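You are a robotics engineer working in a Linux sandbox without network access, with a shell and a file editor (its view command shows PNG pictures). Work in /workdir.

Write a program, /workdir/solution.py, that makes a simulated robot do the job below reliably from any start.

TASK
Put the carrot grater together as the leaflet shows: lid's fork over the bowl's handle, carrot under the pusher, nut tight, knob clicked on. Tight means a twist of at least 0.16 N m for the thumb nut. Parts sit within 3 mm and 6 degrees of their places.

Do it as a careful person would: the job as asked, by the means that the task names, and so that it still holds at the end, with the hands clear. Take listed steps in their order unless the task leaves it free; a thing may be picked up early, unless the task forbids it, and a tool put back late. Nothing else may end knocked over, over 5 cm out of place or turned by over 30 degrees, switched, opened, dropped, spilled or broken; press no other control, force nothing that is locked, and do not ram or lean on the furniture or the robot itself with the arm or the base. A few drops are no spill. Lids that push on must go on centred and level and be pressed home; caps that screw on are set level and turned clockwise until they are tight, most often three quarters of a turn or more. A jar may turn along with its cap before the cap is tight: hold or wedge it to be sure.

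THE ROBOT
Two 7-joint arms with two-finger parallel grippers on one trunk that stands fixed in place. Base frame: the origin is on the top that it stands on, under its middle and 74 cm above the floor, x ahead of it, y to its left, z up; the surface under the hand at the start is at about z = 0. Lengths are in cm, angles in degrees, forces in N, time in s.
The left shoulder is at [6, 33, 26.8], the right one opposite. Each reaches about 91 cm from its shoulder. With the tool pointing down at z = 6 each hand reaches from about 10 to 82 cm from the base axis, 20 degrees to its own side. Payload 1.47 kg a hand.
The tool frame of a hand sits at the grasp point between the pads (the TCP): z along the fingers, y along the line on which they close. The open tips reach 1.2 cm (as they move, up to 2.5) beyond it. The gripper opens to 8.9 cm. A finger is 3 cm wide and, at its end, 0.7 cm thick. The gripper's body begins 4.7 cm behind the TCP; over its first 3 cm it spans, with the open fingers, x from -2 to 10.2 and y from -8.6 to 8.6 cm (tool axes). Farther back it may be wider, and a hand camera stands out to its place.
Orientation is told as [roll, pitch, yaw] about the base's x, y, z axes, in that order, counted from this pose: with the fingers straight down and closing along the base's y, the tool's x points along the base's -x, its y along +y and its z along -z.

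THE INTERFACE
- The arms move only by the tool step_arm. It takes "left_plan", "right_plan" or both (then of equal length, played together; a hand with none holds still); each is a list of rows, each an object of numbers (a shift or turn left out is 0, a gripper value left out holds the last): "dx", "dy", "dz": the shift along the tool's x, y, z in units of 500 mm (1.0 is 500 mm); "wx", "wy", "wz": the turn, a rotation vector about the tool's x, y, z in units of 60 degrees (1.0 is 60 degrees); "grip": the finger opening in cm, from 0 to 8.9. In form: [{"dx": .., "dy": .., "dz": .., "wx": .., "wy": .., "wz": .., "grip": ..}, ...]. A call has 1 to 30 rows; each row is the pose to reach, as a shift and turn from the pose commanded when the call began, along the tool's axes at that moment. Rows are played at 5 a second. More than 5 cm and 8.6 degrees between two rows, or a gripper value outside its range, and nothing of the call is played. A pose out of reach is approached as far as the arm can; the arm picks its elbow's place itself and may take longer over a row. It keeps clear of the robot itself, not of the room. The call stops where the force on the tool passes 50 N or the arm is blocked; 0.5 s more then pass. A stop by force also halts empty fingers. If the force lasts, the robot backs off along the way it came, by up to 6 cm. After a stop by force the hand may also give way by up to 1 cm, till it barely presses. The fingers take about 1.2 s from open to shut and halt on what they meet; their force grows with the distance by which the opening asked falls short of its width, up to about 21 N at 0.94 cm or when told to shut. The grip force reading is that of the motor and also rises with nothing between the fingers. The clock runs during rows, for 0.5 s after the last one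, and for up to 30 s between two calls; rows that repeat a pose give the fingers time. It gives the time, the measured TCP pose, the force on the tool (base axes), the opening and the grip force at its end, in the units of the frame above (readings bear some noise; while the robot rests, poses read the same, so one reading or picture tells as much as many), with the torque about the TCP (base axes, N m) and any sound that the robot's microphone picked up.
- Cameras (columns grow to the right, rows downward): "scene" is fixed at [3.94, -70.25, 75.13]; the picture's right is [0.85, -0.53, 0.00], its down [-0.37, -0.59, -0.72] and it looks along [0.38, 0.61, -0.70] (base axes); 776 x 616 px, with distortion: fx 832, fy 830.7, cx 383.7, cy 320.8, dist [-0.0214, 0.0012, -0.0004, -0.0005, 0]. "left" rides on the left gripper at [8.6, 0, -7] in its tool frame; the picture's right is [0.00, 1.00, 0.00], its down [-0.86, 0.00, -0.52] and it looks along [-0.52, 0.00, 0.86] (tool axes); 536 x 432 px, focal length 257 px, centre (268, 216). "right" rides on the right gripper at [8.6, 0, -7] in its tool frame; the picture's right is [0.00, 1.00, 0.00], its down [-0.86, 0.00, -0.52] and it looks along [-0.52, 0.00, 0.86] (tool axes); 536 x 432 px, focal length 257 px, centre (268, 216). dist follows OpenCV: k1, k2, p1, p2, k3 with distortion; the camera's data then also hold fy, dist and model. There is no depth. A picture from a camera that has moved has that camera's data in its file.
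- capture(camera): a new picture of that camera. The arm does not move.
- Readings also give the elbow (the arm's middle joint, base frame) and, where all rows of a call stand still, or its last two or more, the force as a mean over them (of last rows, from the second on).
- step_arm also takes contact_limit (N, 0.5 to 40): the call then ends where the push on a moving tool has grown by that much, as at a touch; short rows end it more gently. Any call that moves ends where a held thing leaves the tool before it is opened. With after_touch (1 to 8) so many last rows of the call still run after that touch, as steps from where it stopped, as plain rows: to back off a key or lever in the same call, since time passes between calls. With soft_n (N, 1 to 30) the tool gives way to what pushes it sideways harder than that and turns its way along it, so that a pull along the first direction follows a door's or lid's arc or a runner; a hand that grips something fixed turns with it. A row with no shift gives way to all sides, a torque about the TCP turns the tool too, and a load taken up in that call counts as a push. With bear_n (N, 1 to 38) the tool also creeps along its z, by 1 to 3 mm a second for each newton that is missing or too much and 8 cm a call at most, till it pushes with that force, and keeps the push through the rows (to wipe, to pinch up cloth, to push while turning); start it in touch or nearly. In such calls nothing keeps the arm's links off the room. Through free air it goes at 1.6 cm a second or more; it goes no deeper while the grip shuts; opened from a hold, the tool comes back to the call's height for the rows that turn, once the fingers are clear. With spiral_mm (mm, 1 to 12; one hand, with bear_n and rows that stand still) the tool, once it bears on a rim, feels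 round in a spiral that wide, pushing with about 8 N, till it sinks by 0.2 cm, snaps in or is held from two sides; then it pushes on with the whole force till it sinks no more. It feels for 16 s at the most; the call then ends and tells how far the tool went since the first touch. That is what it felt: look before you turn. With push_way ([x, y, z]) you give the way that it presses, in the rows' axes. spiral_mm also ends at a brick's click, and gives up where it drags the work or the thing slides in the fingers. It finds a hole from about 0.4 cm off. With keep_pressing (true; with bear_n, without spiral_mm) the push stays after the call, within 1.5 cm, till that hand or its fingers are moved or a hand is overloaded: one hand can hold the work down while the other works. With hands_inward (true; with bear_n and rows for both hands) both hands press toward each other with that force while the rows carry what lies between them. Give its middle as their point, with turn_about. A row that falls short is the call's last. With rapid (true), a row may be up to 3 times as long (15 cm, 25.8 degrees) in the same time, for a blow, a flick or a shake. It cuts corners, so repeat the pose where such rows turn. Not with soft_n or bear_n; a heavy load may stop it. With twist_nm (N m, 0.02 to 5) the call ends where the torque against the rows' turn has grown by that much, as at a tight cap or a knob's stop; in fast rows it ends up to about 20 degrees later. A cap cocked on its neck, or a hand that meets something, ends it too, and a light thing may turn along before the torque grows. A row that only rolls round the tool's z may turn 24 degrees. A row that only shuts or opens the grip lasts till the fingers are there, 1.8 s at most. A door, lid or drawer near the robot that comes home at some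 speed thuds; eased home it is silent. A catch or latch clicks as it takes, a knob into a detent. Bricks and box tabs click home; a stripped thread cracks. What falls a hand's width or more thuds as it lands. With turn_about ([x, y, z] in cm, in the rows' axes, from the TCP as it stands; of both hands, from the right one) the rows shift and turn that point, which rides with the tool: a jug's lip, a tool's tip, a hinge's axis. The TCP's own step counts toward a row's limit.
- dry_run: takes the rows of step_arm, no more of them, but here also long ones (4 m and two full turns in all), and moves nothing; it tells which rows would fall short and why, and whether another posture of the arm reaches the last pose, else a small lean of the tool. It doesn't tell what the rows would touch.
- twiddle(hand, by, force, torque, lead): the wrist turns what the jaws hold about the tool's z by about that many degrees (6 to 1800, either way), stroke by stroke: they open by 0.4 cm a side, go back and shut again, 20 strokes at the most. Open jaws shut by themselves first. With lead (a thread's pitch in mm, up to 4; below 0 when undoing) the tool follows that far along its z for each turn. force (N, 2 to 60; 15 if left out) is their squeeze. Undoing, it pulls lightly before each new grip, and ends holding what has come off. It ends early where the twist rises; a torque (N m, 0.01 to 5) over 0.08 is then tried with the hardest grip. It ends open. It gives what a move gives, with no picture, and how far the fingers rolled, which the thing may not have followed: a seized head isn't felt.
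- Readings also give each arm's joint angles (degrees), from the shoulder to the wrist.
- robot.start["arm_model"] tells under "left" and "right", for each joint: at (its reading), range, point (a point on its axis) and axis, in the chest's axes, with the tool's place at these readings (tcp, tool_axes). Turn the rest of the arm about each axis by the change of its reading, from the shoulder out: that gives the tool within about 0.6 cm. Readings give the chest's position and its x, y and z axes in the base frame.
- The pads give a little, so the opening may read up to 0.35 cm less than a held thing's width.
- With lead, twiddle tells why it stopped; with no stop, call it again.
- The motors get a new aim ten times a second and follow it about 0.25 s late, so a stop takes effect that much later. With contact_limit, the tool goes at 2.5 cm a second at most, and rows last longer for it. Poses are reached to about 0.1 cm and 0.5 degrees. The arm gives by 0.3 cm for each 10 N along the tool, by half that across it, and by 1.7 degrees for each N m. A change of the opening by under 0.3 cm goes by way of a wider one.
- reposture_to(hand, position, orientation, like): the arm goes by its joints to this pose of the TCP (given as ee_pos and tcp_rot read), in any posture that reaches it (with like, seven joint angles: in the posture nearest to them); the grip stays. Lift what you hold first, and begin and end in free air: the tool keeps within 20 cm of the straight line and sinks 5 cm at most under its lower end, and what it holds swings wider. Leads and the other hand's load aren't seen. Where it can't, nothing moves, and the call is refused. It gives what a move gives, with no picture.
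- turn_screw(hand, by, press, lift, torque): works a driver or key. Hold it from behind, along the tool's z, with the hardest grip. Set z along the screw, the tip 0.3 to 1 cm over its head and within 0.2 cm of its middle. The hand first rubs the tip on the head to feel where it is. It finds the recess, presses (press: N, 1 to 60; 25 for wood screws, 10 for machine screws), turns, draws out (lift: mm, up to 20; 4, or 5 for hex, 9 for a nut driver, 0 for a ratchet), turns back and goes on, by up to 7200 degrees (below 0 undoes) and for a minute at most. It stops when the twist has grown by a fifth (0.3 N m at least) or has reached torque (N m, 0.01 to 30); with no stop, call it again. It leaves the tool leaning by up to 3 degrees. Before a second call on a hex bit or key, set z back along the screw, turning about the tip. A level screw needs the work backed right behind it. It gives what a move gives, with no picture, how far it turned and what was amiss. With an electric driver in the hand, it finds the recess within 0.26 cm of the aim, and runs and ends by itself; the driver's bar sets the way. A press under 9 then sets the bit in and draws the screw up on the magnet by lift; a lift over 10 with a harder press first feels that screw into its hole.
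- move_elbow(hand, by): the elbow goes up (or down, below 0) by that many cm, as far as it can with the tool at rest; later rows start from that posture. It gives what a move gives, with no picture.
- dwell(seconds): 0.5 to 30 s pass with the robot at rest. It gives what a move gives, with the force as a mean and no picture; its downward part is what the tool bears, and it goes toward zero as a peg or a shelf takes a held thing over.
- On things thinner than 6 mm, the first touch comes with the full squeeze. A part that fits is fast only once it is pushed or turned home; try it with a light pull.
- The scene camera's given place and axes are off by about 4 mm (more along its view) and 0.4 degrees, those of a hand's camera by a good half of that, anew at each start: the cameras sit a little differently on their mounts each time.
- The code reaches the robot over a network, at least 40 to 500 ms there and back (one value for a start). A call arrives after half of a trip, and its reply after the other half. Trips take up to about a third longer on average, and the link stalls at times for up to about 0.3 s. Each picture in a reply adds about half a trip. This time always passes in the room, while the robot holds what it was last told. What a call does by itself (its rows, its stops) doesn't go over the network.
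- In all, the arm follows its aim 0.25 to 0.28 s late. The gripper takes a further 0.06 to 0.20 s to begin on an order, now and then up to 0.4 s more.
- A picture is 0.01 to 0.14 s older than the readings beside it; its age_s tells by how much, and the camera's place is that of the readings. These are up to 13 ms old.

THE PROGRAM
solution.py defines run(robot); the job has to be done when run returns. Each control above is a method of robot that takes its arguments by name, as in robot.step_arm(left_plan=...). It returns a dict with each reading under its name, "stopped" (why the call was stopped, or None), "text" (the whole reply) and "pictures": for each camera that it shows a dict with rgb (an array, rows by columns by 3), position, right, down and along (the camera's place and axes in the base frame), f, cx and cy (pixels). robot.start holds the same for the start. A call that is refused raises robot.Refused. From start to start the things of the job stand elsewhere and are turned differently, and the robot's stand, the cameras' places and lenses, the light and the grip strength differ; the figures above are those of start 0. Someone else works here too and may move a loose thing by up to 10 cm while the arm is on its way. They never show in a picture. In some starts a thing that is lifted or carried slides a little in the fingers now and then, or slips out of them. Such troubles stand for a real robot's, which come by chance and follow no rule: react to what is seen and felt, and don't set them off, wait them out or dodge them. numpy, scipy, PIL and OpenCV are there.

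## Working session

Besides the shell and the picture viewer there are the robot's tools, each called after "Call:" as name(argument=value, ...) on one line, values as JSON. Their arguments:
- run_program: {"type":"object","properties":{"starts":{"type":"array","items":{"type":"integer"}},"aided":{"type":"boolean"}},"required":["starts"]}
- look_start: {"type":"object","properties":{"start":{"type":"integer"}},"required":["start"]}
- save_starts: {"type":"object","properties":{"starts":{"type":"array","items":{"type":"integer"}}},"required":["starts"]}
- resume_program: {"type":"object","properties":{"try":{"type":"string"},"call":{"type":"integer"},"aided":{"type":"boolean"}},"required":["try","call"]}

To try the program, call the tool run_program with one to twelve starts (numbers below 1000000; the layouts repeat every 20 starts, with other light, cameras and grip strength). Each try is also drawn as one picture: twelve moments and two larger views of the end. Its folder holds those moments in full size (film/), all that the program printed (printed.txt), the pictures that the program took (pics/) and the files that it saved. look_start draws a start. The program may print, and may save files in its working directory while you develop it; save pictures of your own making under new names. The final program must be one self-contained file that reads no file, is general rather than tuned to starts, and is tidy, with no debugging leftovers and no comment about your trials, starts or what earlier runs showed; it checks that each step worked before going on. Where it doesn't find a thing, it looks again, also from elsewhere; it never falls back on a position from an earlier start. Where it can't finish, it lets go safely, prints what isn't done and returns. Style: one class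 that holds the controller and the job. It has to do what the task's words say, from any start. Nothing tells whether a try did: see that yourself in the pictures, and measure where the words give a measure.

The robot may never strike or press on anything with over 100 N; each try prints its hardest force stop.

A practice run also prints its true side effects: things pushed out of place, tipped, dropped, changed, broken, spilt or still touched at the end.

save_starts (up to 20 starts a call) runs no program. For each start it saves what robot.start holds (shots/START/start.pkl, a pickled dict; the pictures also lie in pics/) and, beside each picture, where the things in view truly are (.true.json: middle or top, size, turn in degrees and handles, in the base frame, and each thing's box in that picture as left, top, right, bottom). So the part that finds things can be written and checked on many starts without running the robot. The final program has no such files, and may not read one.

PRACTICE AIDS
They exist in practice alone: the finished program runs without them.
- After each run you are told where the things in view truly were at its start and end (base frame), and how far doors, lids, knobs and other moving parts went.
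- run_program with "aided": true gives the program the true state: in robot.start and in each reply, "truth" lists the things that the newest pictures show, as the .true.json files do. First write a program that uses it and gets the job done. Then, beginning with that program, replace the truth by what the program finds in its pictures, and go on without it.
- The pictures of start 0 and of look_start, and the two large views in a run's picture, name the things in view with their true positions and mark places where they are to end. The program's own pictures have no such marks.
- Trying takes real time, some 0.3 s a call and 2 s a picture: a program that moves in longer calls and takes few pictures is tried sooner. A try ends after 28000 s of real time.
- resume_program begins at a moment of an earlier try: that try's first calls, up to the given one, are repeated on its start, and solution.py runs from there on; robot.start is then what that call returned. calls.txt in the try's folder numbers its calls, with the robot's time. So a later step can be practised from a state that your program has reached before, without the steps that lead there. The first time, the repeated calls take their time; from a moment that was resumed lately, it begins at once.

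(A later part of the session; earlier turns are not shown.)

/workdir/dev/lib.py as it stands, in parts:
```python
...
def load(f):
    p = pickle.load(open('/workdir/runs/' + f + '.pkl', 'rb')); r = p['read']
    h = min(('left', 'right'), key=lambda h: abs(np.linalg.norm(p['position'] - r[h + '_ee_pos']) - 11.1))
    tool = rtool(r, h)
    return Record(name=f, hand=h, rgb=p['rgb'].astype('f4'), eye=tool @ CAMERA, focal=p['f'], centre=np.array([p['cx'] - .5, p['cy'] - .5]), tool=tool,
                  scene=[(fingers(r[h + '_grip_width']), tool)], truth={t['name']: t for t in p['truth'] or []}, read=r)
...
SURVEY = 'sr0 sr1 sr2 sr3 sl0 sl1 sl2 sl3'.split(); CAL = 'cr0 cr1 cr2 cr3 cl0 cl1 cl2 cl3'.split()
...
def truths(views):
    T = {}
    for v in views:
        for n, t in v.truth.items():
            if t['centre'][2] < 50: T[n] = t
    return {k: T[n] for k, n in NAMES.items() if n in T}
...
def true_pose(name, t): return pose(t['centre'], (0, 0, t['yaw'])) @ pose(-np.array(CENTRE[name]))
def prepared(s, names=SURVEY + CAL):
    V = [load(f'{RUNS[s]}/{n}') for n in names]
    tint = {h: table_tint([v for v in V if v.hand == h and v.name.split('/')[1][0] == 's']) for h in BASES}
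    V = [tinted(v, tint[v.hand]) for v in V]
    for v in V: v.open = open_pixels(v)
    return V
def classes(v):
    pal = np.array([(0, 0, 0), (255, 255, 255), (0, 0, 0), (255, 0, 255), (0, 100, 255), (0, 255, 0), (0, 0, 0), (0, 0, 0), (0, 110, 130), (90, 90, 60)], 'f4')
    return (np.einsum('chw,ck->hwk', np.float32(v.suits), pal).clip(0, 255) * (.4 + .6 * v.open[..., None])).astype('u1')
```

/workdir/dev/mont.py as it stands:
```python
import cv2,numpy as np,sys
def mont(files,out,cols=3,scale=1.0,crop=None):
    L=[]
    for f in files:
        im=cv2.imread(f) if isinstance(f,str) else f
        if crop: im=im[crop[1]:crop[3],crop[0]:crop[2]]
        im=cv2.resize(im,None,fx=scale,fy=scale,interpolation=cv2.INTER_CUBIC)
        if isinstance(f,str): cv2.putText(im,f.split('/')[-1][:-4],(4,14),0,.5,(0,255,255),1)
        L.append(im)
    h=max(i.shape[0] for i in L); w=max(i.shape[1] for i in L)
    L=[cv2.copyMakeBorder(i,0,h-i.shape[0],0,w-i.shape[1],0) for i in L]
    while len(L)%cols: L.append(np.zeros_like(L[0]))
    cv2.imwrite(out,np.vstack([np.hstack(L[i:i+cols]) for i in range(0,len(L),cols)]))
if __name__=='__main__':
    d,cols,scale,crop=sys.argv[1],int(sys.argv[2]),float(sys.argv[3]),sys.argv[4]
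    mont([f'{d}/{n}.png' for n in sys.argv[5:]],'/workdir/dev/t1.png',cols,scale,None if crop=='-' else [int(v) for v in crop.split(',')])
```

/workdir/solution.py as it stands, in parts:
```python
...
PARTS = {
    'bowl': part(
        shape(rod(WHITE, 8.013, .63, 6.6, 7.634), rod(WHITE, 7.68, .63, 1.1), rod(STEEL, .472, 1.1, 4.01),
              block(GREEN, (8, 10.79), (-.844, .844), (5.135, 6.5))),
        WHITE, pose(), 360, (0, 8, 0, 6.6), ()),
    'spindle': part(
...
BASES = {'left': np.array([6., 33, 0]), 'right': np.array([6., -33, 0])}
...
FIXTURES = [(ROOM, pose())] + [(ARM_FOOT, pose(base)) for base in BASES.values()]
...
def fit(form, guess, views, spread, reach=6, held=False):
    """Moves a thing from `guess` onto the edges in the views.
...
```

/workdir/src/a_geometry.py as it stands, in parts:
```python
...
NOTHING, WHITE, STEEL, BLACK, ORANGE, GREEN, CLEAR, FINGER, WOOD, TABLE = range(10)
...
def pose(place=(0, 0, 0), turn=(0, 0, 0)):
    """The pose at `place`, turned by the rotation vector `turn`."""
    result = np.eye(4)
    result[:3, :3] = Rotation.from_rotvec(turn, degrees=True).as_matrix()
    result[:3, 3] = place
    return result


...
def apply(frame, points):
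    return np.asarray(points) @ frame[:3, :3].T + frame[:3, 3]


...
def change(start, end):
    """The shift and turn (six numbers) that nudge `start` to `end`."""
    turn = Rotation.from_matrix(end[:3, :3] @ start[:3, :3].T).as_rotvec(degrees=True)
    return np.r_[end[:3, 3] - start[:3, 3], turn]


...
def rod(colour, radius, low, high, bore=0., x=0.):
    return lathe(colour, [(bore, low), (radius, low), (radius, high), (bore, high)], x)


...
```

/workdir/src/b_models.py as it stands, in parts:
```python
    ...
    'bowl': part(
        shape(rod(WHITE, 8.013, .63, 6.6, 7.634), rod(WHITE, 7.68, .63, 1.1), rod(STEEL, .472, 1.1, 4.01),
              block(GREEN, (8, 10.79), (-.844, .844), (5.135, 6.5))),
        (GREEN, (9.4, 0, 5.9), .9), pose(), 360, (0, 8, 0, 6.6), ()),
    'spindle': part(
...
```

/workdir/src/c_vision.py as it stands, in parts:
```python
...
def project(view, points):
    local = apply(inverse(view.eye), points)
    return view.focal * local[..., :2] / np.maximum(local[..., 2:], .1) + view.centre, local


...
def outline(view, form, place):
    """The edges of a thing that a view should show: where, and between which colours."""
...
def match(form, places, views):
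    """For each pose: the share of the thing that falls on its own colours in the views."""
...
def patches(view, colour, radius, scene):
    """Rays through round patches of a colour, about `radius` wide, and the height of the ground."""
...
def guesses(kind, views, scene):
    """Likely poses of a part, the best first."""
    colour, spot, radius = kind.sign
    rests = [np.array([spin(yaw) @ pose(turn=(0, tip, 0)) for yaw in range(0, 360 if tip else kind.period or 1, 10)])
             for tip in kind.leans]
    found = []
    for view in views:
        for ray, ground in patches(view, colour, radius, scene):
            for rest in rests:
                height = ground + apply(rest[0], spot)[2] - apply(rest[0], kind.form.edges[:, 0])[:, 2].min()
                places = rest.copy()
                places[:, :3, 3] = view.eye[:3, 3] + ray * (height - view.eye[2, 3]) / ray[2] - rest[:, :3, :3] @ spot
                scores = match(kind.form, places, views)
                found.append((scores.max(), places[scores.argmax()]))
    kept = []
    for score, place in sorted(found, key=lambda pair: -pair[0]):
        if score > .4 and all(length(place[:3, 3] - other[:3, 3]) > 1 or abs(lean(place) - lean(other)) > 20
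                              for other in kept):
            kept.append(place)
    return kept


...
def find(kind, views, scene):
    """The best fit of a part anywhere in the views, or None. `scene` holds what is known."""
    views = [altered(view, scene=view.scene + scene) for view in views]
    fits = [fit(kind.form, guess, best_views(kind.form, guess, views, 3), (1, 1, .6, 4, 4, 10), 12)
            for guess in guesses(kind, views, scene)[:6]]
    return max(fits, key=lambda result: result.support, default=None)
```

```bash
cd /workdir && cat src/d_planning.py src/f_job.py dev/lib.py dev/build.py dev/t_survey.py
```

```text
# ---------------------------------------------------------------- routes

def polar(hand, tool):
    """A tool pose as its arm sees it: radius, azimuth, height, the wrist's roll and two leans."""
    upright = tool @ attitude(0)
    heading = 2 * bearing(Rotation.from_matrix(upright[:3, :3]).as_quat()[:1:-1])
    offset = tool[:3, 3] - BASES[hand]
    return np.r_[length(offset[:2]), bearing(offset), offset[2], wrapped(heading - bearing(offset)),
                 change(pose(), spin(-heading) @ upright)[3:5]]


def from_polar(hand, values):
    radius, azimuth, height, roll, *leans = values
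    return (pose(BASES[hand], (0, 0, azimuth)) @ pose((radius, 0, height), (0, 0, roll))
            @ pose(turn=(*leans, 0)) @ attitude(0))


def swing(hand, start, end, step):
    """Poses round the arm's foot from `start` to `end`, about `step` apart, that begin and end gently."""
    first = polar(hand, start)
    way = polar(hand, end) - first
    distance = length([way[0], way[2], np.radians(way[1]) * max(first[0], first[0] + way[0])])
    turn = abs(way[1] + way[3]) + length(way[4:])
    shares = np.linspace(0, 1, int(max(distance / step, turn / (2.2 + step))) + 2)[1:]
    return [from_polar(hand, first + way * share ** 2 * (3 - 2 * share)) for share in shares]


def line(start, end, step):
    """Poses along the straight way from `start` to `end`, at most `step` apart."""
    way = change(start, end)
    count = int(max(length(way[:3]) / step, length(way[3:]) / 4)) + 1
    return [nudged(start, *(way * share).reshape(2, 3)) for share in np.linspace(0, 1, count + 1)[1:]]


def rows(start, poses):
    """The poses as rows of step_arm."""
    steps = [change(pose(), inverse(start) @ place) / (50, 50, 50, 60, 60, 60) for place in poses]
    return [dict(zip(('dx', 'dy', 'dz', 'wx', 'wy', 'wz'), step.tolist())) for step in steps]


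def gap(centres, radii, scene):
    """The least distance between some balls and a scene, up to 5 cm."""
    least = 5.
    for form, place in scene:
        local = apply(inverse(place), centres)
        near = length(local - form.middle) < form.radius + radii + least
        for solid in form.solids if near.any() else ():
            least = min(least, (solid.distance(local[near]) - radii[near]).min())
    return least


def clearance(hand, tools, balls, scene):
    """The least distance between a scene and the balls of a hand, with its wrist, at some poses."""
    tools = np.reshape(tools, (-1, 4, 4))
    centres = tools[:, None, :3, 3] + balls[:, :3] @ tools[:, :3, :3].transpose(0, 2, 1)
    axis = tools[:, :3, 2]
    wrist = tools[:, :3, 3] - 27 * axis
    inward = BASES[hand] + 50 * UP - wrist
    inward -= axis * (inward * axis).sum(axis=1)[:, None]
    housing = wrist + 7.6 * inward / length(inward)[:, None]
    return gap(np.r_[centres.reshape(-1, 3), housing],
               np.r_[np.tile(balls[:, 3], len(tools)), np.full(len(tools), 5.5)], scene)


def strain(hand, tool):
    """How awkward a pose is for an arm: about 1 when it is hard, and endless out of reach."""
    radius, azimuth, _, roll, _, _ = polar(hand, tool)
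    wrist = apply(tool, (0, 0, -27)) - BASES[hand]
    outward = tool[:3, 2] @ spin(azimuth)[:3, 0]
    if abs(roll) > 160 or abs(azimuth) > 110 or length(wrist - 27 * UP) > 70 or length(wrist[:2]) < 12:
        return np.inf
    return ((roll / 150) ** 4 + (max(25 - length(wrist[:2]), 0) / 10) ** 2
            + (max(length(wrist - 27 * UP) - 45, 0) / 22) ** 2 + (max(outward - .4, 0) / .4) ** 2)


def viewpoint(spot, distance, heading, tilt):
    """The tool pose whose camera looks straight at `spot`."""
    return pose(spot) @ attitude(heading, tilt) @ pose(-CAMERA[:3, 3] - distance * CAMERA[:3, 2])

# ---------------------------------------------------------------- the job

class GraterJob:
    def __init__(self, robot):
        self.robot, self.readings = robot, robot.start
        self.aim = {hand: self.tool(hand) for hand in BASES}
        self.mount = dict.fromkeys(BASES, CAMERA)

    def tool(self, hand):
        turn = Rotation.from_euler('xyz', self.readings[hand + '_tcp_rot'], degrees=True)
        return pose(self.readings[hand + '_ee_pos'], turn.as_rotvec(degrees=True)) @ attitude(180)

    def opening(self, hand):
        return self.readings[hand + '_grip_width']

    def play(self, hand, poses, **options):
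        """Moves a hand through the poses. Tells whether it got to the last one."""
        poses = list(poses) + [poses[-1]]
        for first in range(0, len(poses), 30):
            chunk, start = poses[first:first + 30], self.aim[hand]
            self.readings = self.robot.step_arm(**{hand + '_plan': rows(start, chunk)}, **options)
            error = change(chunk[-1], self.tool(hand))
            if self.readings['stopped'] or length(error[:3]) > .8 or length(error[3:]) > 3:
                self.aim[hand] = self.tool(hand)
                return False
            self.aim[hand] = nudged(chunk[-1], *(.2 * error).reshape(2, 3))
        return True

    def look(self, hand):
        picture, tool = self.robot.capture(camera=hand)['pictures'][hand], self.tool(hand)
        return Record(hand=hand, rgb=np.float32(picture['rgb']), tool=tool, eye=tool @ self.mount[hand],
                      focal=picture['f'], centre=np.array([picture['cx'], picture['cy']]) - .5,
                      scene=[(fingers(self.opening(hand)), tool)])

    def unwind(self, hand):
        """Rolls the wrist away from the nearer end of its range."""
        roll = self.readings[hand + '_joint angles'][6] * self.robot.start['arm_model'][hand]['axis'][6][2]
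        self.play(hand, line(self.aim[hand], nudged(self.aim[hand], turn=(0, 0, -roll / 3)), 3))
from scipy.spatial import cKDTree
import pickle, sys, glob, json, time
for f in sorted(glob.glob('/workdir/src/[a-e]_*.py')): exec(compile(open(f).read(), f, 'exec'))
np.set_printoptions(precision=3, suppress=True, linewidth=200)
sys.path.insert(0, '/workdir/dev')
from mont import mont
if 'agreement' not in dir():
    def agreement(a, b, sides): return 1
NOM = CAMERA
def rtool(r, h):
    tool = pose(r[h + '_ee_pos']); tool[:3, :3] = Rotation.from_euler('xyz', r[h + '_tcp_rot'], degrees=True).as_matrix() @ np.diag([-1., 1, -1]); return tool
def load(f):
    p = pickle.load(open('/workdir/runs/' + f + '.pkl', 'rb')); r = p['read']
    h = min(('left', 'right'), key=lambda h: abs(np.linalg.norm(p['position'] - r[h + '_ee_pos']) - 11.1))
    tool = rtool(r, h)
    return Record(name=f, hand=h, rgb=p['rgb'].astype('f4'), eye=tool @ CAMERA, focal=p['f'], centre=np.array([p['cx'] - .5, p['cy'] - .5]), tool=tool,
                  scene=[(fingers(r[h + '_grip_width']), tool)], truth={t['name']: t for t in p['truth'] or []}, read=r)
def draw(view, form, place, scale=4, pad=12, size=None):
    e = outline(view, form, place)
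    if not len(e.points): return np.zeros((10, 10, 3), 'u1')
    lo = np.maximum(e.pixels.min(0) - pad, 0).astype(int); hi = (e.pixels.max(0) + pad).astype(int)
    if size: scale = size / (hi - lo).max()
    im = cv2.resize(view.rgb[lo[1]:hi[1], lo[0]:hi[0], ::-1].clip(0, 255).astype('u1'), None, fx=scale, fy=scale, interpolation=cv2.INTER_CUBIC)
    for p in e.pixels: cv2.circle(im, tuple(np.round(((p - lo + .5) * scale - .5) * 16).astype(int)), 16, (255, 0, 255), -1, cv2.LINE_AA, 4)
    return im
RUNS = {s: ('027' if s < 3 else '028' if s < 15 else '029') + f'_start{s}' for s in range(20)}
SURVEY = 'sr0 sr1 sr2 sr3 sl0 sl1 sl2 sl3'.split(); CAL = 'cr0 cr1 cr2 cr3 cl0 cl1 cl2 cl3'.split()
NAMES = {'bowl': 'grater bowl', 'spindle': 'drive spindle', 'disc': 'grating disc', 'lid': 'grater lid', 'carrot': 'carrot piece', 'pusher': 'food pusher', 'crank': 'crank arm', 'nut': 'thumb nut', 'knob': 'crank knob', 'board': 'grater board', 'leaflet': 'leaflet'}
def truths(views):
    T = {}
    for v in views:
        for n, t in v.truth.items():
            if t['centre'][2] < 50: T[n] = t
    return {k: T[n] for k, n in NAMES.items() if n in T}
CENTRE = dict(bowl=(1.39, 0, 3.3), spindle=(0, 0, 7.7), disc=(0, 0, .75), lid=(.7, 0, 2.7), carrot=(0, 0, 1.9), pusher=(0, 0, 2.2), crank=(2.74, 0, 1.3), nut=(0, 0, .7), knob=(0, 0, 1.5))
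def true_pose(name, t): return pose(t['centre'], (0, 0, t['yaw'])) @ pose(-np.array(CENTRE[name]))
def prepared(s, names=SURVEY + CAL):
    V = [load(f'{RUNS[s]}/{n}') for n in names]
    tint = {h: table_tint([v for v in V if v.hand == h and v.name.split('/')[1][0] == 's']) for h in BASES}
    V = [tinted(v, tint[v.hand]) for v in V]
    for v in V: v.open = open_pixels(v)
    return V
def classes(v):
    pal = np.array([(0, 0, 0), (255, 255, 255), (0, 0, 0), (255, 0, 255), (0, 100, 255), (0, 255, 0), (0, 0, 0), (0, 0, 0), (0, 110, 130), (90, 90, 60)], 'f4')
    return (np.einsum('chw,ck->hwk', np.float32(v.suits), pal).clip(0, 255) * (.4 + .6 * v.open[..., None])).astype('u1')
import sys, glob
s = ''.join(open(f).read() + '\n' for f in sorted(glob.glob('/workdir/src/[a-z]_*.py'))).rstrip('\n') + '\n'
for t in sys.argv[1:]: s += '\n\n' + open(f'/workdir/dev/{t}.py').read()
open('/workdir/solution.py', 'w').write(s)
import pickle, time
np.set_printoptions(precision=2, suppress=True, linewidth=200)
def run(robot):
    j = GraterJob(robot); t0 = time.time()
    def shot(hand, name):
        out = robot.capture(camera=hand); p = dict(out['pictures'][hand]); p['truth'] = out.get('truth')
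        p['read'] = {k: v for k, v in j.readings.items() if k not in ('pictures', 'text', 'truth', 'arm_model')}
        pickle.dump(p, open(name + '.pkl', 'wb')); return out
    def go(hand, T):
        ok = j.play(hand, swing(hand, j.aim[hand], T, 3))
        if not ok: print(hand, T[:3, 3], polar(hand, T), ok, j.readings[hand + '_joint angles'], j.readings['time'], round(time.time() - t0))
    park = {h: from_polar(h, (32, s * 50, 32, 0, 0, 0)) for h, s in (('left', 1), ('right', -1))}
    j.unwind('left'); go('left', park['left']); j.unwind('right')
    for hand, spots in (('right', [((42, -5), 20, -31), ((18, -10), 30, -10), ((45, -35), 0, -31), ((20, -42), -20, 0)]), ('left', [((48, 35), 0, -31), ((50, 8), -40, -31), ((22, 8), -30, -10), ((22, 35), 0, 0)])):
        for i, (xy, heading, tilt) in enumerate(spots):
            go(hand, viewpoint((*xy, 0), 37, heading, tilt)); out = shot(hand, f's{hand[0]}{i}')
            for t in out['truth']:
                if t['name'] == 'grater bowl': bowl = np.array(t['centre']) + (0, 1.4, 1.5)
        for i, (roll, tilt, d) in enumerate([(-100, -10, 20), (-30, -31, 18), (30, 10, 21), (100, -10, 20)]):
            T = viewpoint(bowl, d, bearing(bowl - BASES[hand]) + roll, tilt)
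            if i == 0: go(hand, nudged(T, (0, 0, 12)))
            c = clearance(hand, T, hand_balls(8.9), [(PARTS['bowl'].form, pose(bowl - (0, 0, 4.8)))])
            T = nudged(T, (0, 0, max(0, 20 - T[2, 3])))
            go(hand, T); shot(hand, f'c{hand[0]}{i}')
        go(hand, nudged(T, (0, 0, 10))); go(hand, park[hand])
```

View /workdir/start0/pics/000_scene.png

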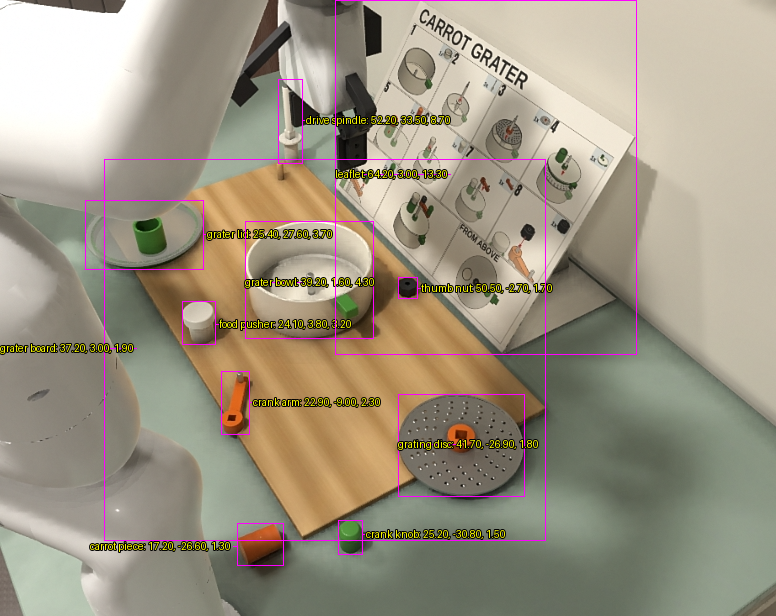

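```bash
cd /workdir && cat dev/mont.py dev/kin.py dev/e10.py dev/layouts.py; python3 - <<'E'
import sys; sys.path.insert(0,'dev')
from lib import *
v=load('028_start7/sr0')
for t in v.truth.values(): print(t)
print(v.read.keys())
E
```

```text
import cv2,numpy as np,sys
def mont(files,out,cols=3,scale=1.0,crop=None):
    L=[]
    for f in files:
        im=cv2.imread(f) if isinstance(f,str) else f
        if crop: im=im[crop[1]:crop[3],crop[0]:crop[2]]
        im=cv2.resize(im,None,fx=scale,fy=scale,interpolation=cv2.INTER_CUBIC)
        if isinstance(f,str): cv2.putText(im,f.split('/')[-1][:-4],(4,14),0,.5,(0,255,255),1)
        L.append(im)
    h=max(i.shape[0] for i in L); w=max(i.shape[1] for i in L)
    L=[cv2.copyMakeBorder(i,0,h-i.shape[0],0,w-i.shape[1],0) for i in L]
    while len(L)%cols: L.append(np.zeros_like(L[0]))
    cv2.imwrite(out,np.vstack([np.hstack(L[i:i+cols]) for i in range(0,len(L),cols)]))
if __name__=='__main__':
    d,cols,scale,crop=sys.argv[1],int(sys.argv[2]),float(sys.argv[3]),sys.argv[4]
    mont([f'{d}/{n}.png' for n in sys.argv[5:]],'/workdir/dev/t1.png',cols,scale,None if crop=='-' else [int(v) for v in crop.split(',')])
class Kin:
    def __init__(s, m, chest=(0, 0, 26.8)):
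        s.at = np.array(m['at']); s.lo, s.hi = np.array(m['range']).T
        s.pt = np.array(m['point']) + chest; s.ax = np.array(m['axis']); s.ax /= np.linalg.norm(s.ax, axis=1)[:, None]
        s.tcp = np.array(m['tcp']) + chest; s.R = np.array(m['tool_axes']).T
    def fk(s, q):
        R, t = np.eye(3), np.zeros(3); P, A = [], []
        Rs = Rot.from_rotvec(s.ax * np.radians(np.array(q) - s.at)[:, None]).as_matrix()
        for i in range(7):
            P.append(R @ s.pt[i] + t); A.append(R @ s.ax[i])
            t = t + R @ (s.pt[i] - Rs[i] @ s.pt[i]); R = R @ Rs[i]
        return R @ s.tcp + t, R @ s.R, np.array(P), np.array(A)
    def ik(s, p, R, q, n=80):
        q = np.array(q, float)
        for i in range(n):
            c, C, P, A = s.fk(q)
            e = np.r_[(p - c) / 30, Rot.from_matrix(R @ C.T).as_rotvec()]
            J = np.vstack([np.cross(A, c - P).T / 30, A.T, [0, 0, .05, 0, 0, 0, 0]])
            d = np.linalg.solve(J.T @ J + 1e-3 * np.eye(7), J.T @ np.r_[e, -.05 * np.radians(q[2])])
            q += np.degrees(d / max(1, np.abs(d).max() / .4))
        q[6] = (q[6] + 180) % 360 - 180
        return q, np.linalg.norm(e)
def tool(heading, tilt):
    """camera side toward heading (deg); tilt>0: the tool leans toward the camera side (camera low)"""
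    return rv([0, 0, heading + 180]) @ rv([0, -tilt, 0]) @ R0
import numpy as np, cv2
np.set_printoptions(precision=2, suppress=True, linewidth=200)
d = np.load('/tmp/col.npy'); L = np.log(d[:, :3] + 6); F = np.c_[L[:, 0] - L[:, 1], L[:, 2] - L[:, 1], L.mean(1)]
N = F.copy()
for s in range(20):
    o = []
    for h in (0, 1):
        m = (d[:, 4] == s) & (d[:, 5] == h); ref = np.median(F[m & (d[:, 3] == 9)], 0); w = np.median(F[m & (d[:, 3] == 8)], 0); wh = np.median(F[m & (d[:, 3] == 1)], 0); N[m] -= w; o.append(f'{w} table {ref - w} white {wh - w}')
    if s < 8: print(s, *o)
cols = {1: (255, 255, 255), 2: (255, 120, 120), 3: (200, 0, 200), 4: (0, 100, 255), 5: (0, 255, 0), 6: (255, 255, 0), 8: (0, 200, 200), 9: (100, 140, 60)}
ims = []
for a, b, sc, off in ((0, 1, (500, 500), (-.9, -1.)), (0, 2, (500, 280), (-.9, -2.4))):
    im = np.zeros((1000, 950, 3), 'u1')
    for t in np.arange(-3, 3, .25):
        cv2.line(im, (int((t - off[0]) * sc[0]), 0), (int((t - off[0]) * sc[0]), 999), (50, 50, 50) if t else (120,)*3); cv2.line(im, (0, int((t - off[1]) * sc[1])), (999, int((t - off[1]) * sc[1])), (50, 50, 50) if t else (120,)*3)
    idx = np.concatenate([np.random.permutation(np.flatnonzero(d[:, 3] == c))[:6000] for c in cols]); np.random.shuffle(idx)
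    for i in idx: cv2.circle(im, (int((N[i, a] - off[0]) * sc[0]), int((N[i, b] - off[1]) * sc[1])), 1, cols[int(d[i, 3])], -1)
    ims.append(im)
cv2.imwrite('/workdir/dev/t1.png', np.hstack(ims))
for c in cols: print(c, *np.percentile(N[d[:, 3] == c], [2, 16, 50, 84, 98], axis=0).T)
import json,glob
L={}
for s in range(20):
    T={}
    for f in glob.glob(f'/workdir/shots/{s}/pics/*.true.json'):
        for t in json.load(open(f))['things']: T[t['name']]=t
    L[s]=T
if __name__=='__main__':
    for s,T in L.items():
        print(s,' | '.join(f"{n.split()[-1] if n.split()[0] not in('carrot','crank') or 'knob' in n else n.split()[0]} {t['centre'][0]:.0f},{t['centre'][1]:.0f},{t.get('foot_top_z',[9])[0]:.1f}"+(f" y{t['yaw']:.0f}" if n in('crank arm','grater lid') or t.get('tilt',0)>20 else '')+(f" T{t.get('tilt',0)}" if t.get('tilt',0) else '') for n,t in sorted(T.items()) if n not in('grater board',)))
{'name': 'drive spindle', 'centre': [51.6, 26.8, 1.3], 'size': [3.6, 3.6, 15.4], 'yaw': -126.0, 'tilt': 98, 'foot_top_z': [-1.7, 4.3]}
{'name': 'grating disc', 'centre': [30.3, -49.1, 1.6], 'size': [13.9, 13.9, 1.5], 'yaw': 85.0, 'tilt': 7, 'foot_top_z': [-0.1, 3.3]}
{'name': 'grater lid', 'centre': [31.2, 11.8, 3.7], 'size': [17.8, 16.4, 5.4], 'yaw': -82.0, 'tilt': 0, 'foot_top_z': [1.0, 6.4]}
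{'name': 'carrot piece', 'centre': [18.1, -37.7, 1.3], 'size': [2.8, 2.8, 3.8], 'yaw': -85.0, 'tilt': 88, 'foot_top_z': [-0.7, 3.3]}
{'name': 'food pusher', 'centre': [46.3, -4.5, 3.2], 'size': [3.8, 3.8, 4.4], 'yaw': 90.0, 'tilt': 0, 'foot_top_z': [1.0, 5.4]}
{'name': 'crank arm', 'centre': [17.2, -28.9, 1.3], 'size': [7.9, 2.4, 2.6], 'yaw': -82.0, 'tilt': 0, 'foot_top_z': [0.0, 2.6]}
{'name': 'thumb nut', 'centre': [23.9, -23.5, 1.7], 'size': [2.6, 2.6, 1.4], 'yaw': 24.0, 'tilt': 0, 'foot_top_z': [1.0, 2.4]}
{'name': 'crank knob', 'centre': [19.5, -45.1, 1.5], 'size': [2.4, 2.4, 3.0], 'yaw': -49.0, 'tilt': 0, 'foot_top_z': [0.0, 3.0]}
{'name': 'grater bowl', 'centre': [39.2, -18.4, 4.3], 'size': [18.8, 16.1, 6.6], 'yaw': -90.0, 'tilt': 0, 'foot_top_z': [1.0, 7.6]}
{'name': 'grater board', 'centre': [37.2, -17.0, 1.9], 'size': [62.0, 32.0, 3.8], 'yaw': -90.0, 'tilt': 0, 'foot_top_z': [0.0, 3.8]}
{'name': 'leaflet', 'centre': [64.5, -18.2, 13.3], 'size': [42.0, 19.3, 26.5], 'yaw': -89.0, 'tilt': 0, 'foot_top_z': [0.0, 26.5]}
dict_keys(['stopped', 'time', 'left_ee_pos', 'left_tcp_rot', 'left_wrist_force', 'left_torque', 'left_grip_width', 'left_gripper_force', 'left_joint angles', 'left_elbow', 'right_ee_pos', 'right_tcp_rot', 'right_wrist_force', 'right_torque', 'right_grip_width', 'right_gripper_force', 'right_joint angles', 'right_elbow', "right joints allow a turn about the tool's z of", 'chest position', 'chest axes'])
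```

```bash
cd /workdir && cat > dev/v1.py <<'E'
import sys; sys.path.insert(0,'/workdir/dev')
from lib import *
out={}
for s in [int(a) for a in sys.argv[1:]] or range(20):
    t0=time.time(); V=prepared(s); T=truths(V); t1=time.time()
    S=V[:8]; C=V[8:]
    b=find(PARTS['bowl'],S[:1],FIXTURES); t2=time.time()
    tb=true_pose('bowl',T['bowl'])
    line_=f'{s} bowl err {change(tb,b.pose)} sup {b.support:.2f}'
    R={}
    for h in BASES:
        W=[v for v in C if v.hand==h]
        r=fit(PARTS['bowl'].form,b.pose,W,(1,1,1,1,1,5),14,play=.3); R[h]=r
        line_+=f'\n   {h} {change(tb,r.pose)} sup {r.support:.2f} mount {change(pose(),r.remount)} doubt {r.doubt[6:]}'
    print(line_, f't {t1-t0:.1f} {t2-t1:.1f} {time.time()-t2:.1f}'); print('   diff',change(R['left'].pose,R['right'].pose))
    out[s]=R
pickle.dump({s:{h:(r.pose,r.remount) for h,r in R.items()} for s,R in out.items()},open('/tmp/cal.pkl','wb'))
E
python3 dev/v1.py 0 1 2 3 4 5
```

```text
0 bowl err [-2.481 -0.567 -1.471 -2.671 16.892  1.01 ] sup 0.34
   left [-2.191 -0.775 -1.086 -8.166 15.675  1.539] sup 0.38 mount [-0.192 -0.32  -0.718 -0.975 -0.196  0.25 ] doubt [0.046 0.042 0.013 0.089 0.103 0.116]
   right [-2.207 -0.422 -1.609 -0.695 16.352  1.503] sup 0.33 mount [-0.169 -0.86  -0.769 -1.113  0.071  0.001] doubt [0.046 0.042 0.014 0.088 0.102 0.117] t 2.2 0.7 0.9
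   diff [-0.015  0.353 -0.523  7.357  0.746 -1.1  ]
1 bowl err [ -0.361  -1.489  -2.804 -11.991   0.263   2.476] sup 0.30
   left [ -0.59   -1.647  -2.822 -13.814   1.074   4.029] sup 0.29 mount [-0.515 -0.266 -0.135 -0.024  0.549 -1.06 ] doubt [0.046 0.043 0.015 0.09  0.098 0.103]
   right [ -0.863  -1.606  -1.66  -10.546   3.825   2.099] sup 0.39 mount [-0.31   0.203 -0.547  0.158  0.236  0.326] doubt [0.042 0.041 0.013 0.088 0.094 0.12 ] t 1.7 0.7 0.7
   diff [-0.273  0.041  1.161  3.15   2.607 -2.281]
2 bowl err [ 22.822  -1.325   0.549  -0.776 -14.044 159.899] sup 0.22
   left [ 22.195  -1.502   0.954  -2.111 -11.269 159.748] sup 0.18 mount [ 0.076 -0.224  0.448 -1.041  0.097 -0.228] doubt [0.033 0.026 0.053 0.067 0.069 0.231]
   right [ 22.333  -1.008   0.576  -2.241 -18.098 162.786] sup 0.24 mount [-0.102 -0.194  0.845 -0.6    0.242 -0.563] doubt [0.036 0.024 0.027 0.046 0.082 0.115] t 1.8 0.8 0.5
   diff [ 0.139  0.494 -0.378  4.445 -1.102  3.621]
3 bowl err [-1.854 -0.802 -2.423 -7.083 13.172  1.454] sup 0.26
   left [-1.954 -1.044 -1.833 -9.973 12.925  1.799] sup 0.30 mount [-0.098 -0.222 -0.477 -1.072 -0.192  0.468] doubt [0.049 0.047 0.015 0.1   0.108 0.107]
   right [-1.768 -1.398 -1.503 -8.812 13.435  1.315] sup 0.34 mount [ 0.069 -0.164 -0.819 -0.563  0.049 -0.035] doubt [0.043 0.039 0.014 0.083 0.095 0.124] t 1.8 0.8 0.9
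   diff [ 0.186 -0.354  0.33   1.086  0.477 -0.651]
4 bowl err [  0.108   0.063  -0.603   0.418  -4.606 -73.797] sup 0.46
   left [ -0.05    0.005  -0.072  -0.268  -0.043 -78.108] sup 0.71 mount [ 0.192  0.434 -0.157  0.105 -0.059  0.007] doubt [0.043 0.038 0.01  0.086 0.101 0.113]
   right [ -0.021   0.015  -0.118  -0.232   0.051 -80.525] sup 0.72 mount [ 0.213 -0.052 -0.445 -0.096 -0.241  0.361] doubt [0.042 0.036 0.011 0.082 0.098 0.112] t 1.7 1.0 0.8
   diff [ 0.029  0.01  -0.046  0.079  0.041 -2.417]
5 bowl err [  23.624   -2.778   -0.296   12.786    2.043 -150.881] sup 0.20
   left [  23.989   -3.396   -0.365   19.982   -2.159 -153.62 ] sup 0.24 mount [-0.055  0.285  0.053  0.547  0.274  0.072] doubt [0.03  0.023 0.045 0.051 0.053 0.148]
   right [  24.438   -2.881   -0.724   17.065    3.082 -153.128] sup 0.22 mount [ 0.445  0.35  -0.787  0.32  -0.287 -0.104] doubt [0.033 0.029 0.031 0.051 0.068 0.112] t 1.9 0.8 0.6
   diff [ 0.45   0.514 -0.358  3.124  2.836  1.215]
```

```bash
cd /workdir && cat > dev/v2.py <<'E'
import sys; sys.path.insert(0,'/workdir/dev')
from lib import *
ims=[]
for s in (0,2,4):
    V=prepared(s,SURVEY); T=truths(V); tb=true_pose('bowl',T['bowl'])
    k=PARTS['bowl']; v=V[0]
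    G=guesses(k,[v],FIXTURES)
    print(s,[ (change(tb,g)[[0,1,2,5]].round(1),match(k.form,g[None],[v])[0].round(2)) for g in G[:6]], match(k.form,tb[None],[v]))
    im=v.rgb[...,::-1].astype('u1').copy()
    for ray,g in patches(v,GREEN,.9,FIXTURES): cv2.circle(im,tuple(project(v,v.eye[:3,3]+ray)[0].astype(int)),4,(0,0,255))
    for p in outline(v,k.form,tb).pixels: cv2.circle(im,tuple(p.round().astype(int)),0,(255,0,255))
    ims+=[im,classes(v)]
mont(ims,'dev/t1.png',2)
E
python3 dev/v2.py
```

```text
0 [(array([-2.2, -0.5, -1.6, 10. ]), np.float64(0.68)), (array([ 23.5, -11.7,  -1.6, 160. ]), np.float64(0.64)), (array([  23.3,   -6.9,   -1.6, -130. ]), np.float64(0.63)), (array([  24.2,   -3.1,   -1.6, -140. ]), np.float64(0.62)), (array([  23.8,    3.6,   -1.6, -160. ]), np.float64(0.6)), (array([  23.2,    7.3,   -1.6, -140. ]), np.float64(0.59))] [0.524]
2 [(array([ 23.9,   7.7,  -1.6, 160. ]), np.float64(0.66)), (array([ 24.5,  -2.7,  -1.6, 160. ]), np.float64(0.65)), (array([ 24.8,  -9.6,  -1.6, -50. ]), np.float64(0.65)), (array([  26.6,   -6.9,   -1.6, -140. ]), np.float64(0.64)), (array([  23.5,   -4. ,   -1.6, -150. ]), np.float64(0.64)), (array([ 25.4,   8.6,  -1.6, 170. ]), np.float64(0.64))] [0.668]
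4 [(array([-1.8,  0.2, -1.6, 10. ]), np.float64(0.67)), (array([ -1. ,   0.9,  -1.6, -70. ]), np.float64(0.64)), (array([ 25.2, -11.8,  -1.6, 170. ]), np.float64(0.62)), (array([  24.7,   -6.7,   -1.6, -150. ]), np.float64(0.62)), (array([  23.6,   -6.6,   -1.6, -130. ]), np.float64(0.62)), (array([  24.4,   -2.8,   -1.6, -140. ]), np.float64(0.62))] [0.675]
```

View /workdir/dev/t1.png

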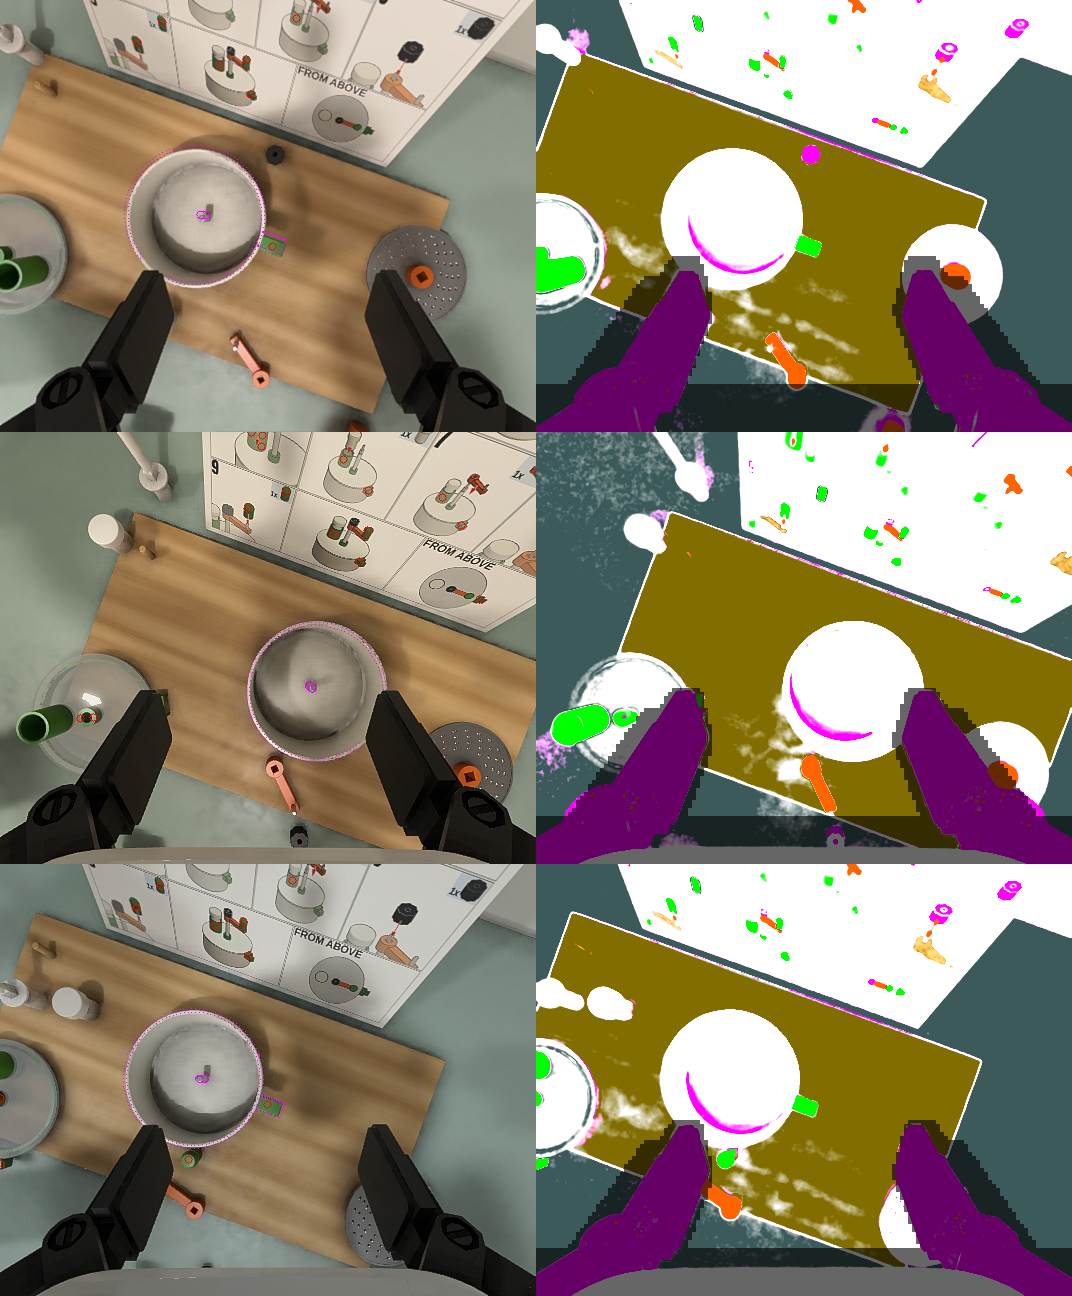

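```bash
cd /workdir && python3 - <<'E'
import re
s=open('src/b_models.py').read()
s=s.replace("(GREEN, (9.4, 0, 5.9), .9), pose(), 360","(STEEL, (0, 0, 5.5), 7.5), pose(), 360")
s=s.replace("rod(WHITE, 8.013, .63, 6.6, 7.634), rod(WHITE, 7.68, .63, 1.1)","rod(WHITE, 8.013, .63, 6.6, 7.634), rod(WHITE, 7.68, .63, 1.1)")
open('src/b_models.py','w').write(s)
s=open('src/c_vision.py').read()
s=s.replace("apply(rest[0], kind.form.edges[:, 0])[:, 2].min()","apply(rest[0], kind.form.edges[:, 0])[:, 2].min(initial=0)")
s=s.replace("(1, 1, .6, 4, 4, 10), 12)","(.5, .5, .1, .5, .5, 5), 8)")
open('src/c_vision.py','w').write(s)
E
sed -i 's/b=find(PARTS\[.bowl.\],S\[:1\],FIXTURES)/b=find(PARTS["bowl"],S[:4],[(TOP,pose(UP))])/; s/(1,1,1,1,1,5),14/(1,1,.3,.05,.05,5),14/' dev/v1.py; python3 dev/v1.py
```

```text
0 bowl err [22.581  0.426 -0.165 -0.182  0.782 79.942] sup 0.20
   left [23.165  0.791 -0.366 -0.248  0.79  87.54 ] sup 0.23 mount [ 0.041  0.512 -0.72   0.215  0.081 -0.204] doubt [0.042 0.028 0.097 0.064 0.077 0.228]
   right [23.477  0.893 -0.858 -0.241  0.75  84.086] sup 0.23 mount [-0.093 -0.173 -0.827  0.223  0.075 -0.088] doubt [0.038 0.023 0.029 0.035 0.072 0.088] t 1.8 1.2 0.6
   diff [ 0.312  0.102 -0.492  0.013 -0.039 -3.454]
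1 bowl err [ 22.135 -12.37    0.101   0.529  -0.376 142.313] sup 0.17
   left [ 22.267 -12.443   0.227   0.531  -0.407 143.829] sup 0.21 mount [ 0.669 -0.386 -0.367 -0.815 -0.108 -0.415] doubt [0.048 0.04  0.056 0.075 0.09  0.179]
   right [ 21.238 -12.645   0.002   0.55   -0.381 136.644] sup 0.18 mount [ 0.092 -0.406  1.38  -0.482  0.152  0.389] doubt [0.046 0.042 0.035 0.066 0.091 0.086] t 1.9 1.3 0.6
   diff [-1.029 -0.202 -0.224 -0.019  0.056 -7.185]
2 bowl err [ 27.647  -8.621   0.151   0.878  -0.397 132.04 ] sup 0.24
   left [ 26.912  -8.429   0.028   0.86   -0.38  131.872] sup 0.19 mount [ 0.028  0.595  1.056  0.722 -0.351  0.606] doubt [0.072 0.041 0.066 0.078 0.117 0.217]
   right [ 27.671  -8.833   0.32    0.87   -0.397 131.838] sup 0.33 mount [ 0.345  0.21   0.012  0.219 -0.437 -0.287] doubt [0.053 0.062 0.063 0.076 0.106 0.165] t 1.8 1.5 0.4
   diff [ 0.759 -0.404  0.292  0.015  0.002 -0.034]
3 bowl err [ 0.084  0.2   -0.203  0.334  0.057 -0.051] sup 0.52
   left [-0.024  0.036 -0.029  0.194  0.012 -0.048] sup 0.79 mount [-0.162  0.118 -0.124 -0.446 -0.067  0.047] doubt [0.041 0.028 0.01  0.063 0.098 0.099]
   right [-0.043  0.014 -0.012  0.202  0.123  0.542] sup 0.78 mount [ 0.04   0.191 -0.166  0.166  0.183 -0.605] doubt [0.037 0.031 0.01  0.069 0.089 0.11 ] t 1.8 1.9 0.8
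   diff [-0.02  -0.022  0.017  0.008  0.11   0.59 ]
4 bowl err [ 22.774   0.84   -0.054   0.705   1.245 169.808] sup 0.23
   left [ 23.884   1.116  -1.685   0.716   1.248 169.469] sup 0.23 mount [ 0.095 -0.362 -0.296 -0.289 -0.247 -0.062] doubt [0.038 0.029 0.058 0.065 0.067 0.215]
   right [ 24.04    1.041  -1.054   0.68    1.247 168.09 ] sup 0.26 mount [ 0.289  0.008 -1.43   0.582 -0.335  0.063] doubt [0.038 0.022 0.027 0.034 0.071 0.087] t 2.4 1.4 0.6
   diff [ 0.155 -0.075  0.631 -0.014 -0.03  -1.379]
5 bowl err [ 23.103   9.994   0.085  -1.867   1.935 135.22 ] sup 0.21
   left [ 22.932   9.922  -0.905  -1.819   1.952 133.379] sup 0.21 mount [-0.399 -0.387  0.776  0.417 -0.132 -0.134] doubt [0.036 0.046 0.051 0.068 0.06  0.131]
   right [ 23.089  10.896  -0.389  -1.97    1.898 138.471] sup 0.21 mount [ 0.603  0.023 -0.172 -0.044 -0.557 -0.588] doubt [0.048 0.05  0.065 0.082 0.095 0.177] t 1.9 1.4 0.5
   diff [ 0.157  0.974  0.516 -0.003 -0.023  5.094]
6 bowl err [ 0.033  0.003 -0.528 -0.302  0.245 -0.233] sup 0.45
   left [-0.076  0.059  0.005 -0.245  0.286  1.019] sup 0.78 mount [-0.37   0.019  0.415  0.167  0.744 -1.008] doubt [0.039 0.026 0.01  0.06  0.094 0.098]
   right [-0.04   0.018 -0.067 -0.208  0.261  0.262] sup 0.80 mount [-0.135  0.051 -0.521 -0.077  0.315 -0.524] doubt [0.037 0.031 0.01  0.07  0.087 0.111] t 1.8 3.7 0.8
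   diff [ 0.036 -0.041 -0.071  0.035 -0.027 -0.757]
7 bowl err [ 27.319 -11.146  -0.138   0.172   0.119  49.304] sup 0.20
   left [ 27.945 -11.704  -0.153   0.16    0.143  53.264] sup 0.28 mount [ 0.514 -0.466 -0.016  0.14  -0.103  0.131] doubt [0.072 0.041 0.063 0.08  0.111 0.208]
   right [ 27.608 -11.184  -1.02    0.182   0.126  49.263] sup 0.25 mount [ 0.34  -0.489  0.98   0.329 -0.437 -0.205] doubt [0.06  0.061 0.07  0.077 0.116 0.18 ] t 1.8 1.7 0.4
   diff [-0.336  0.52  -0.867  0.021 -0.002 -4.002]
8 bowl err [ 23.386   6.678  -0.024   1.434   0.887 123.488] sup 0.18
   left [ 23.138   7.131  -0.688   1.423   0.963 127.053] sup 0.27 mount [-0.556 -0.224  0.864 -0.224  0.768  0.204] doubt [0.039 0.025 0.049 0.053 0.069 0.203]
   right [ 23.23    6.833  -0.098   1.46    0.725 115.396] sup 0.18 mount [-0.228  0.205 -0.568 -0.061  0.642  0.084] doubt [0.042 0.032 0.043 0.053 0.088 0.145] t 1.8 2.8 0.5
   diff [  0.092  -0.298   0.591   0.044  -0.019 -11.659]
9 bowl err [ 26.992 -11.369   0.003   0.175   0.251  57.335] sup 0.17
   left [ 27.467 -11.513   0.072   0.195   0.265  50.539] sup 0.22 mount [ 0.186 -0.371 -0.267  0.114 -0.221  0.168] doubt [0.076 0.045 0.062 0.085 0.117 0.211]
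   right [ 26.567 -11.185   0.177   0.182   0.262  57.544] sup 0.21 mount [-0.548 -0.067  0.765  0.333  0.263  0.332] doubt [0.054 0.056 0.066 0.072 0.111 0.178] t 1.8 1.4 0.4
   diff [-0.9    0.328  0.105  0.008 -0.014  7.005]
10 bowl err [27.172 -9.379 -0.118  0.92   0.926 57.876] sup 0.23
   left [ 28.117 -10.077  -1.036   0.895   0.959  59.656] sup 0.26 mount [ 0.554 -0.383  0.215  0.114 -0.326  0.265] doubt [0.077 0.038 0.097 0.072 0.116 0.221]
   right [26.887 -9.329 -0.401  0.918  0.955 59.733] sup 0.28 mount [-0.235 -0.13   0.921 -0.277 -0.074 -0.114] doubt [0.068 0.057 0.073 0.079 0.131 0.19 ] t 1.8 1.6 0.4
   diff [-1.23   0.747  0.635  0.022  0.007  0.077]
11 bowl err [ 0.063  0.189 -0.145 -0.061 -0.261  0.001] sup 0.54
   left [-0.02   0.037 -0.003 -0.084 -0.178 -0.142] sup 0.76 mount [ 0.191  0.134 -0.419  0.195 -0.185  0.095] doubt [0.042 0.028 0.01  0.063 0.099 0.103]
   right [ 0.001  0.041 -0.073 -0.012 -0.16  -0.113] sup 0.78 mount [ 0.04   0.171 -0.074  0.148  0.114  0.299] doubt [0.035 0.03  0.01  0.068 0.084 0.105] t 1.8 1.5 0.7
   diff [ 0.021  0.004 -0.07   0.072  0.018  0.03 ]
12 bowl err [ 0.098  0.276 -0.139 -0.079 -0.686 -0.101] sup 0.53
   left [ 0.019  0.014 -0.044 -0.12  -0.471 -0.093] sup 0.78 mount [-0.147  0.166  0.49   0.405 -0.117  0.137] doubt [0.04  0.027 0.01  0.061 0.097 0.1  ]
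   right [ 0.02   0.031 -0.108 -0.086 -0.523 -0.184] sup 0.79 mount [-0.068  0.164 -0.115  0.058  0.425  0.649] doubt [0.036 0.03  0.01  0.068 0.086 0.107] t 2.0 1.4 0.7
   diff [ 0.     0.017 -0.063  0.034 -0.052 -0.09 ]
13 bowl err [ 23.437  -0.517   0.394   0.714  -0.62  100.37 ] sup 0.18
   left [ 23.338  -0.032   0.146   0.775  -0.558 106.756] sup 0.26 mount [-0.682 -0.817  0.008 -1.633  0.304  0.029] doubt [0.04  0.023 0.042 0.052 0.072 0.222]
   right [ 23.147   0.181  -0.14    0.707  -0.639 102.766] sup 0.24 mount [-0.193 -0.321  0.044 -0.072  0.145 -0.305] doubt [0.034 0.031 0.027 0.06  0.076 0.145] t 2.3 1.5 0.5
   diff [-0.191  0.213 -0.286  0.022 -0.06  -3.99 ]
14 bowl err [-0.07   0.134 -0.278 -0.951  1.555 -0.732] sup 0.35
   left [-0.121 -0.051 -0.106 -0.744  1.167  0.188] sup 0.75 mount [-0.15   0.167 -0.008 -0.196  0.863 -0.052] doubt [0.04  0.028 0.01  0.064 0.096 0.097]
   right [-0.134 -0.058 -0.046 -0.727  1.315  0.128] sup 0.70 mount [ 0.257 -0.141 -0.209 -0.495 -0.379 -0.253] doubt [0.037 0.03  0.011 0.067 0.088 0.109] t 1.8 1.5 0.7
   diff [-0.013 -0.007  0.06   0.016  0.148 -0.062]
15 bowl err [ 0.083  0.255  0.287 -0.184  0.714  0.198] sup 0.47
   left [-0.069 -0.016 -0.129 -0.195  0.621 -0.04 ] sup 0.79 mount [-0.092  0.027 -0.116  0.128 -0.008  0.147] doubt [0.042 0.028 0.01  0.063 0.099 0.103]
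   right [-0.064 -0.001 -0.051 -0.165  0.654  0.07 ] sup 0.79 mount [ 0.123  0.173  0.364 -0.153  0.032 -0.02 ] doubt [0.034 0.029 0.01  0.067 0.082 0.101] t 1.8 1.8 0.8
   diff [0.004 0.015 0.078 0.03  0.033 0.11 ]
16 bowl err [ 28.7    -5.975  -0.043   0.027  -1.71  108.243] sup 0.20
   left [ 27.985  -5.821   0.263   0.063  -1.731 111.264] sup 0.24 mount [-0.628  0.325 -0.078  0.125  0.473  0.229] doubt [0.077 0.041 0.117 0.075 0.12  0.229]
   right [ 27.719  -5.81    1.495   0.037  -1.709 109.843] sup 0.36 mount [-0.055  0.142 -0.601 -0.085 -0.052  0.083] doubt [0.045 0.051 0.063 0.067 0.091 0.089] t 1.8 3.2 0.5
   diff [-0.267  0.01   1.232 -0.013  0.004 -1.422]
17 bowl err [-0.037 -0.006  0.088  0.06   0.497  0.123] sup 0.45
   left [-0.055  0.029 -0.046  0.003  0.435  0.018] sup 0.81 mount [ 0.189 -0.07  -0.441 -0.043 -0.027  0.1  ] doubt [0.043 0.028 0.01  0.063 0.1   0.105]
   right [-0.051  0.035 -0.041  0.042  0.456 -0.049] sup 0.77 mount [ 0.135  0.003  0.136  0.111 -0.362 -0.156] doubt [0.035 0.03  0.01  0.068 0.084 0.106] t 1.7 1.3 0.6
   diff [ 0.004  0.006  0.006  0.039  0.021 -0.067]
18 bowl err [ 23.171   0.906  -0.14   -0.65    1.187 151.875] sup 0.24
   left [ 24.111   0.814  -1.101  -0.661   1.234 154.258] sup 0.21 mount [-0.146  0.17  -0.699  0.3    0.257  0.146] doubt [0.04  0.031 0.059 0.066 0.07  0.221]
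   right [ 24.014   1.053  -0.808  -0.929   1.175 162.799] sup 0.29 mount [ 0.196  0.275 -0.985  1.085 -0.3    0.039] doubt [0.035 0.022 0.027 0.034 0.067 0.088] t 1.5 1.1 0.5
   diff [-0.097  0.24   0.294  0.014 -0.108  8.543]
19 bowl err [  30.779    0.502   -0.089   -0.642    0.546 -171.695] sup 0.19
   left [  31.533    0.148   -0.58    -0.621    0.558 -175.39 ] sup 0.28 mount [-0.254  0.033 -0.596 -0.016 -0.359  0.076] doubt [0.096 0.057 0.126 0.099 0.121 0.264]
   right [ 28.961   0.657  -0.068   0.59   -0.633 178.154] sup 0.21 mount [ 0.422  0.706  1.089 -0.457 -0.225 -0.426] doubt [0.055 0.072 0.097 0.087 0.122 0.248] t 1.6 2.9 0.4
   diff [-2.572  0.509  0.511  0.021 -0.004 -6.451]
```

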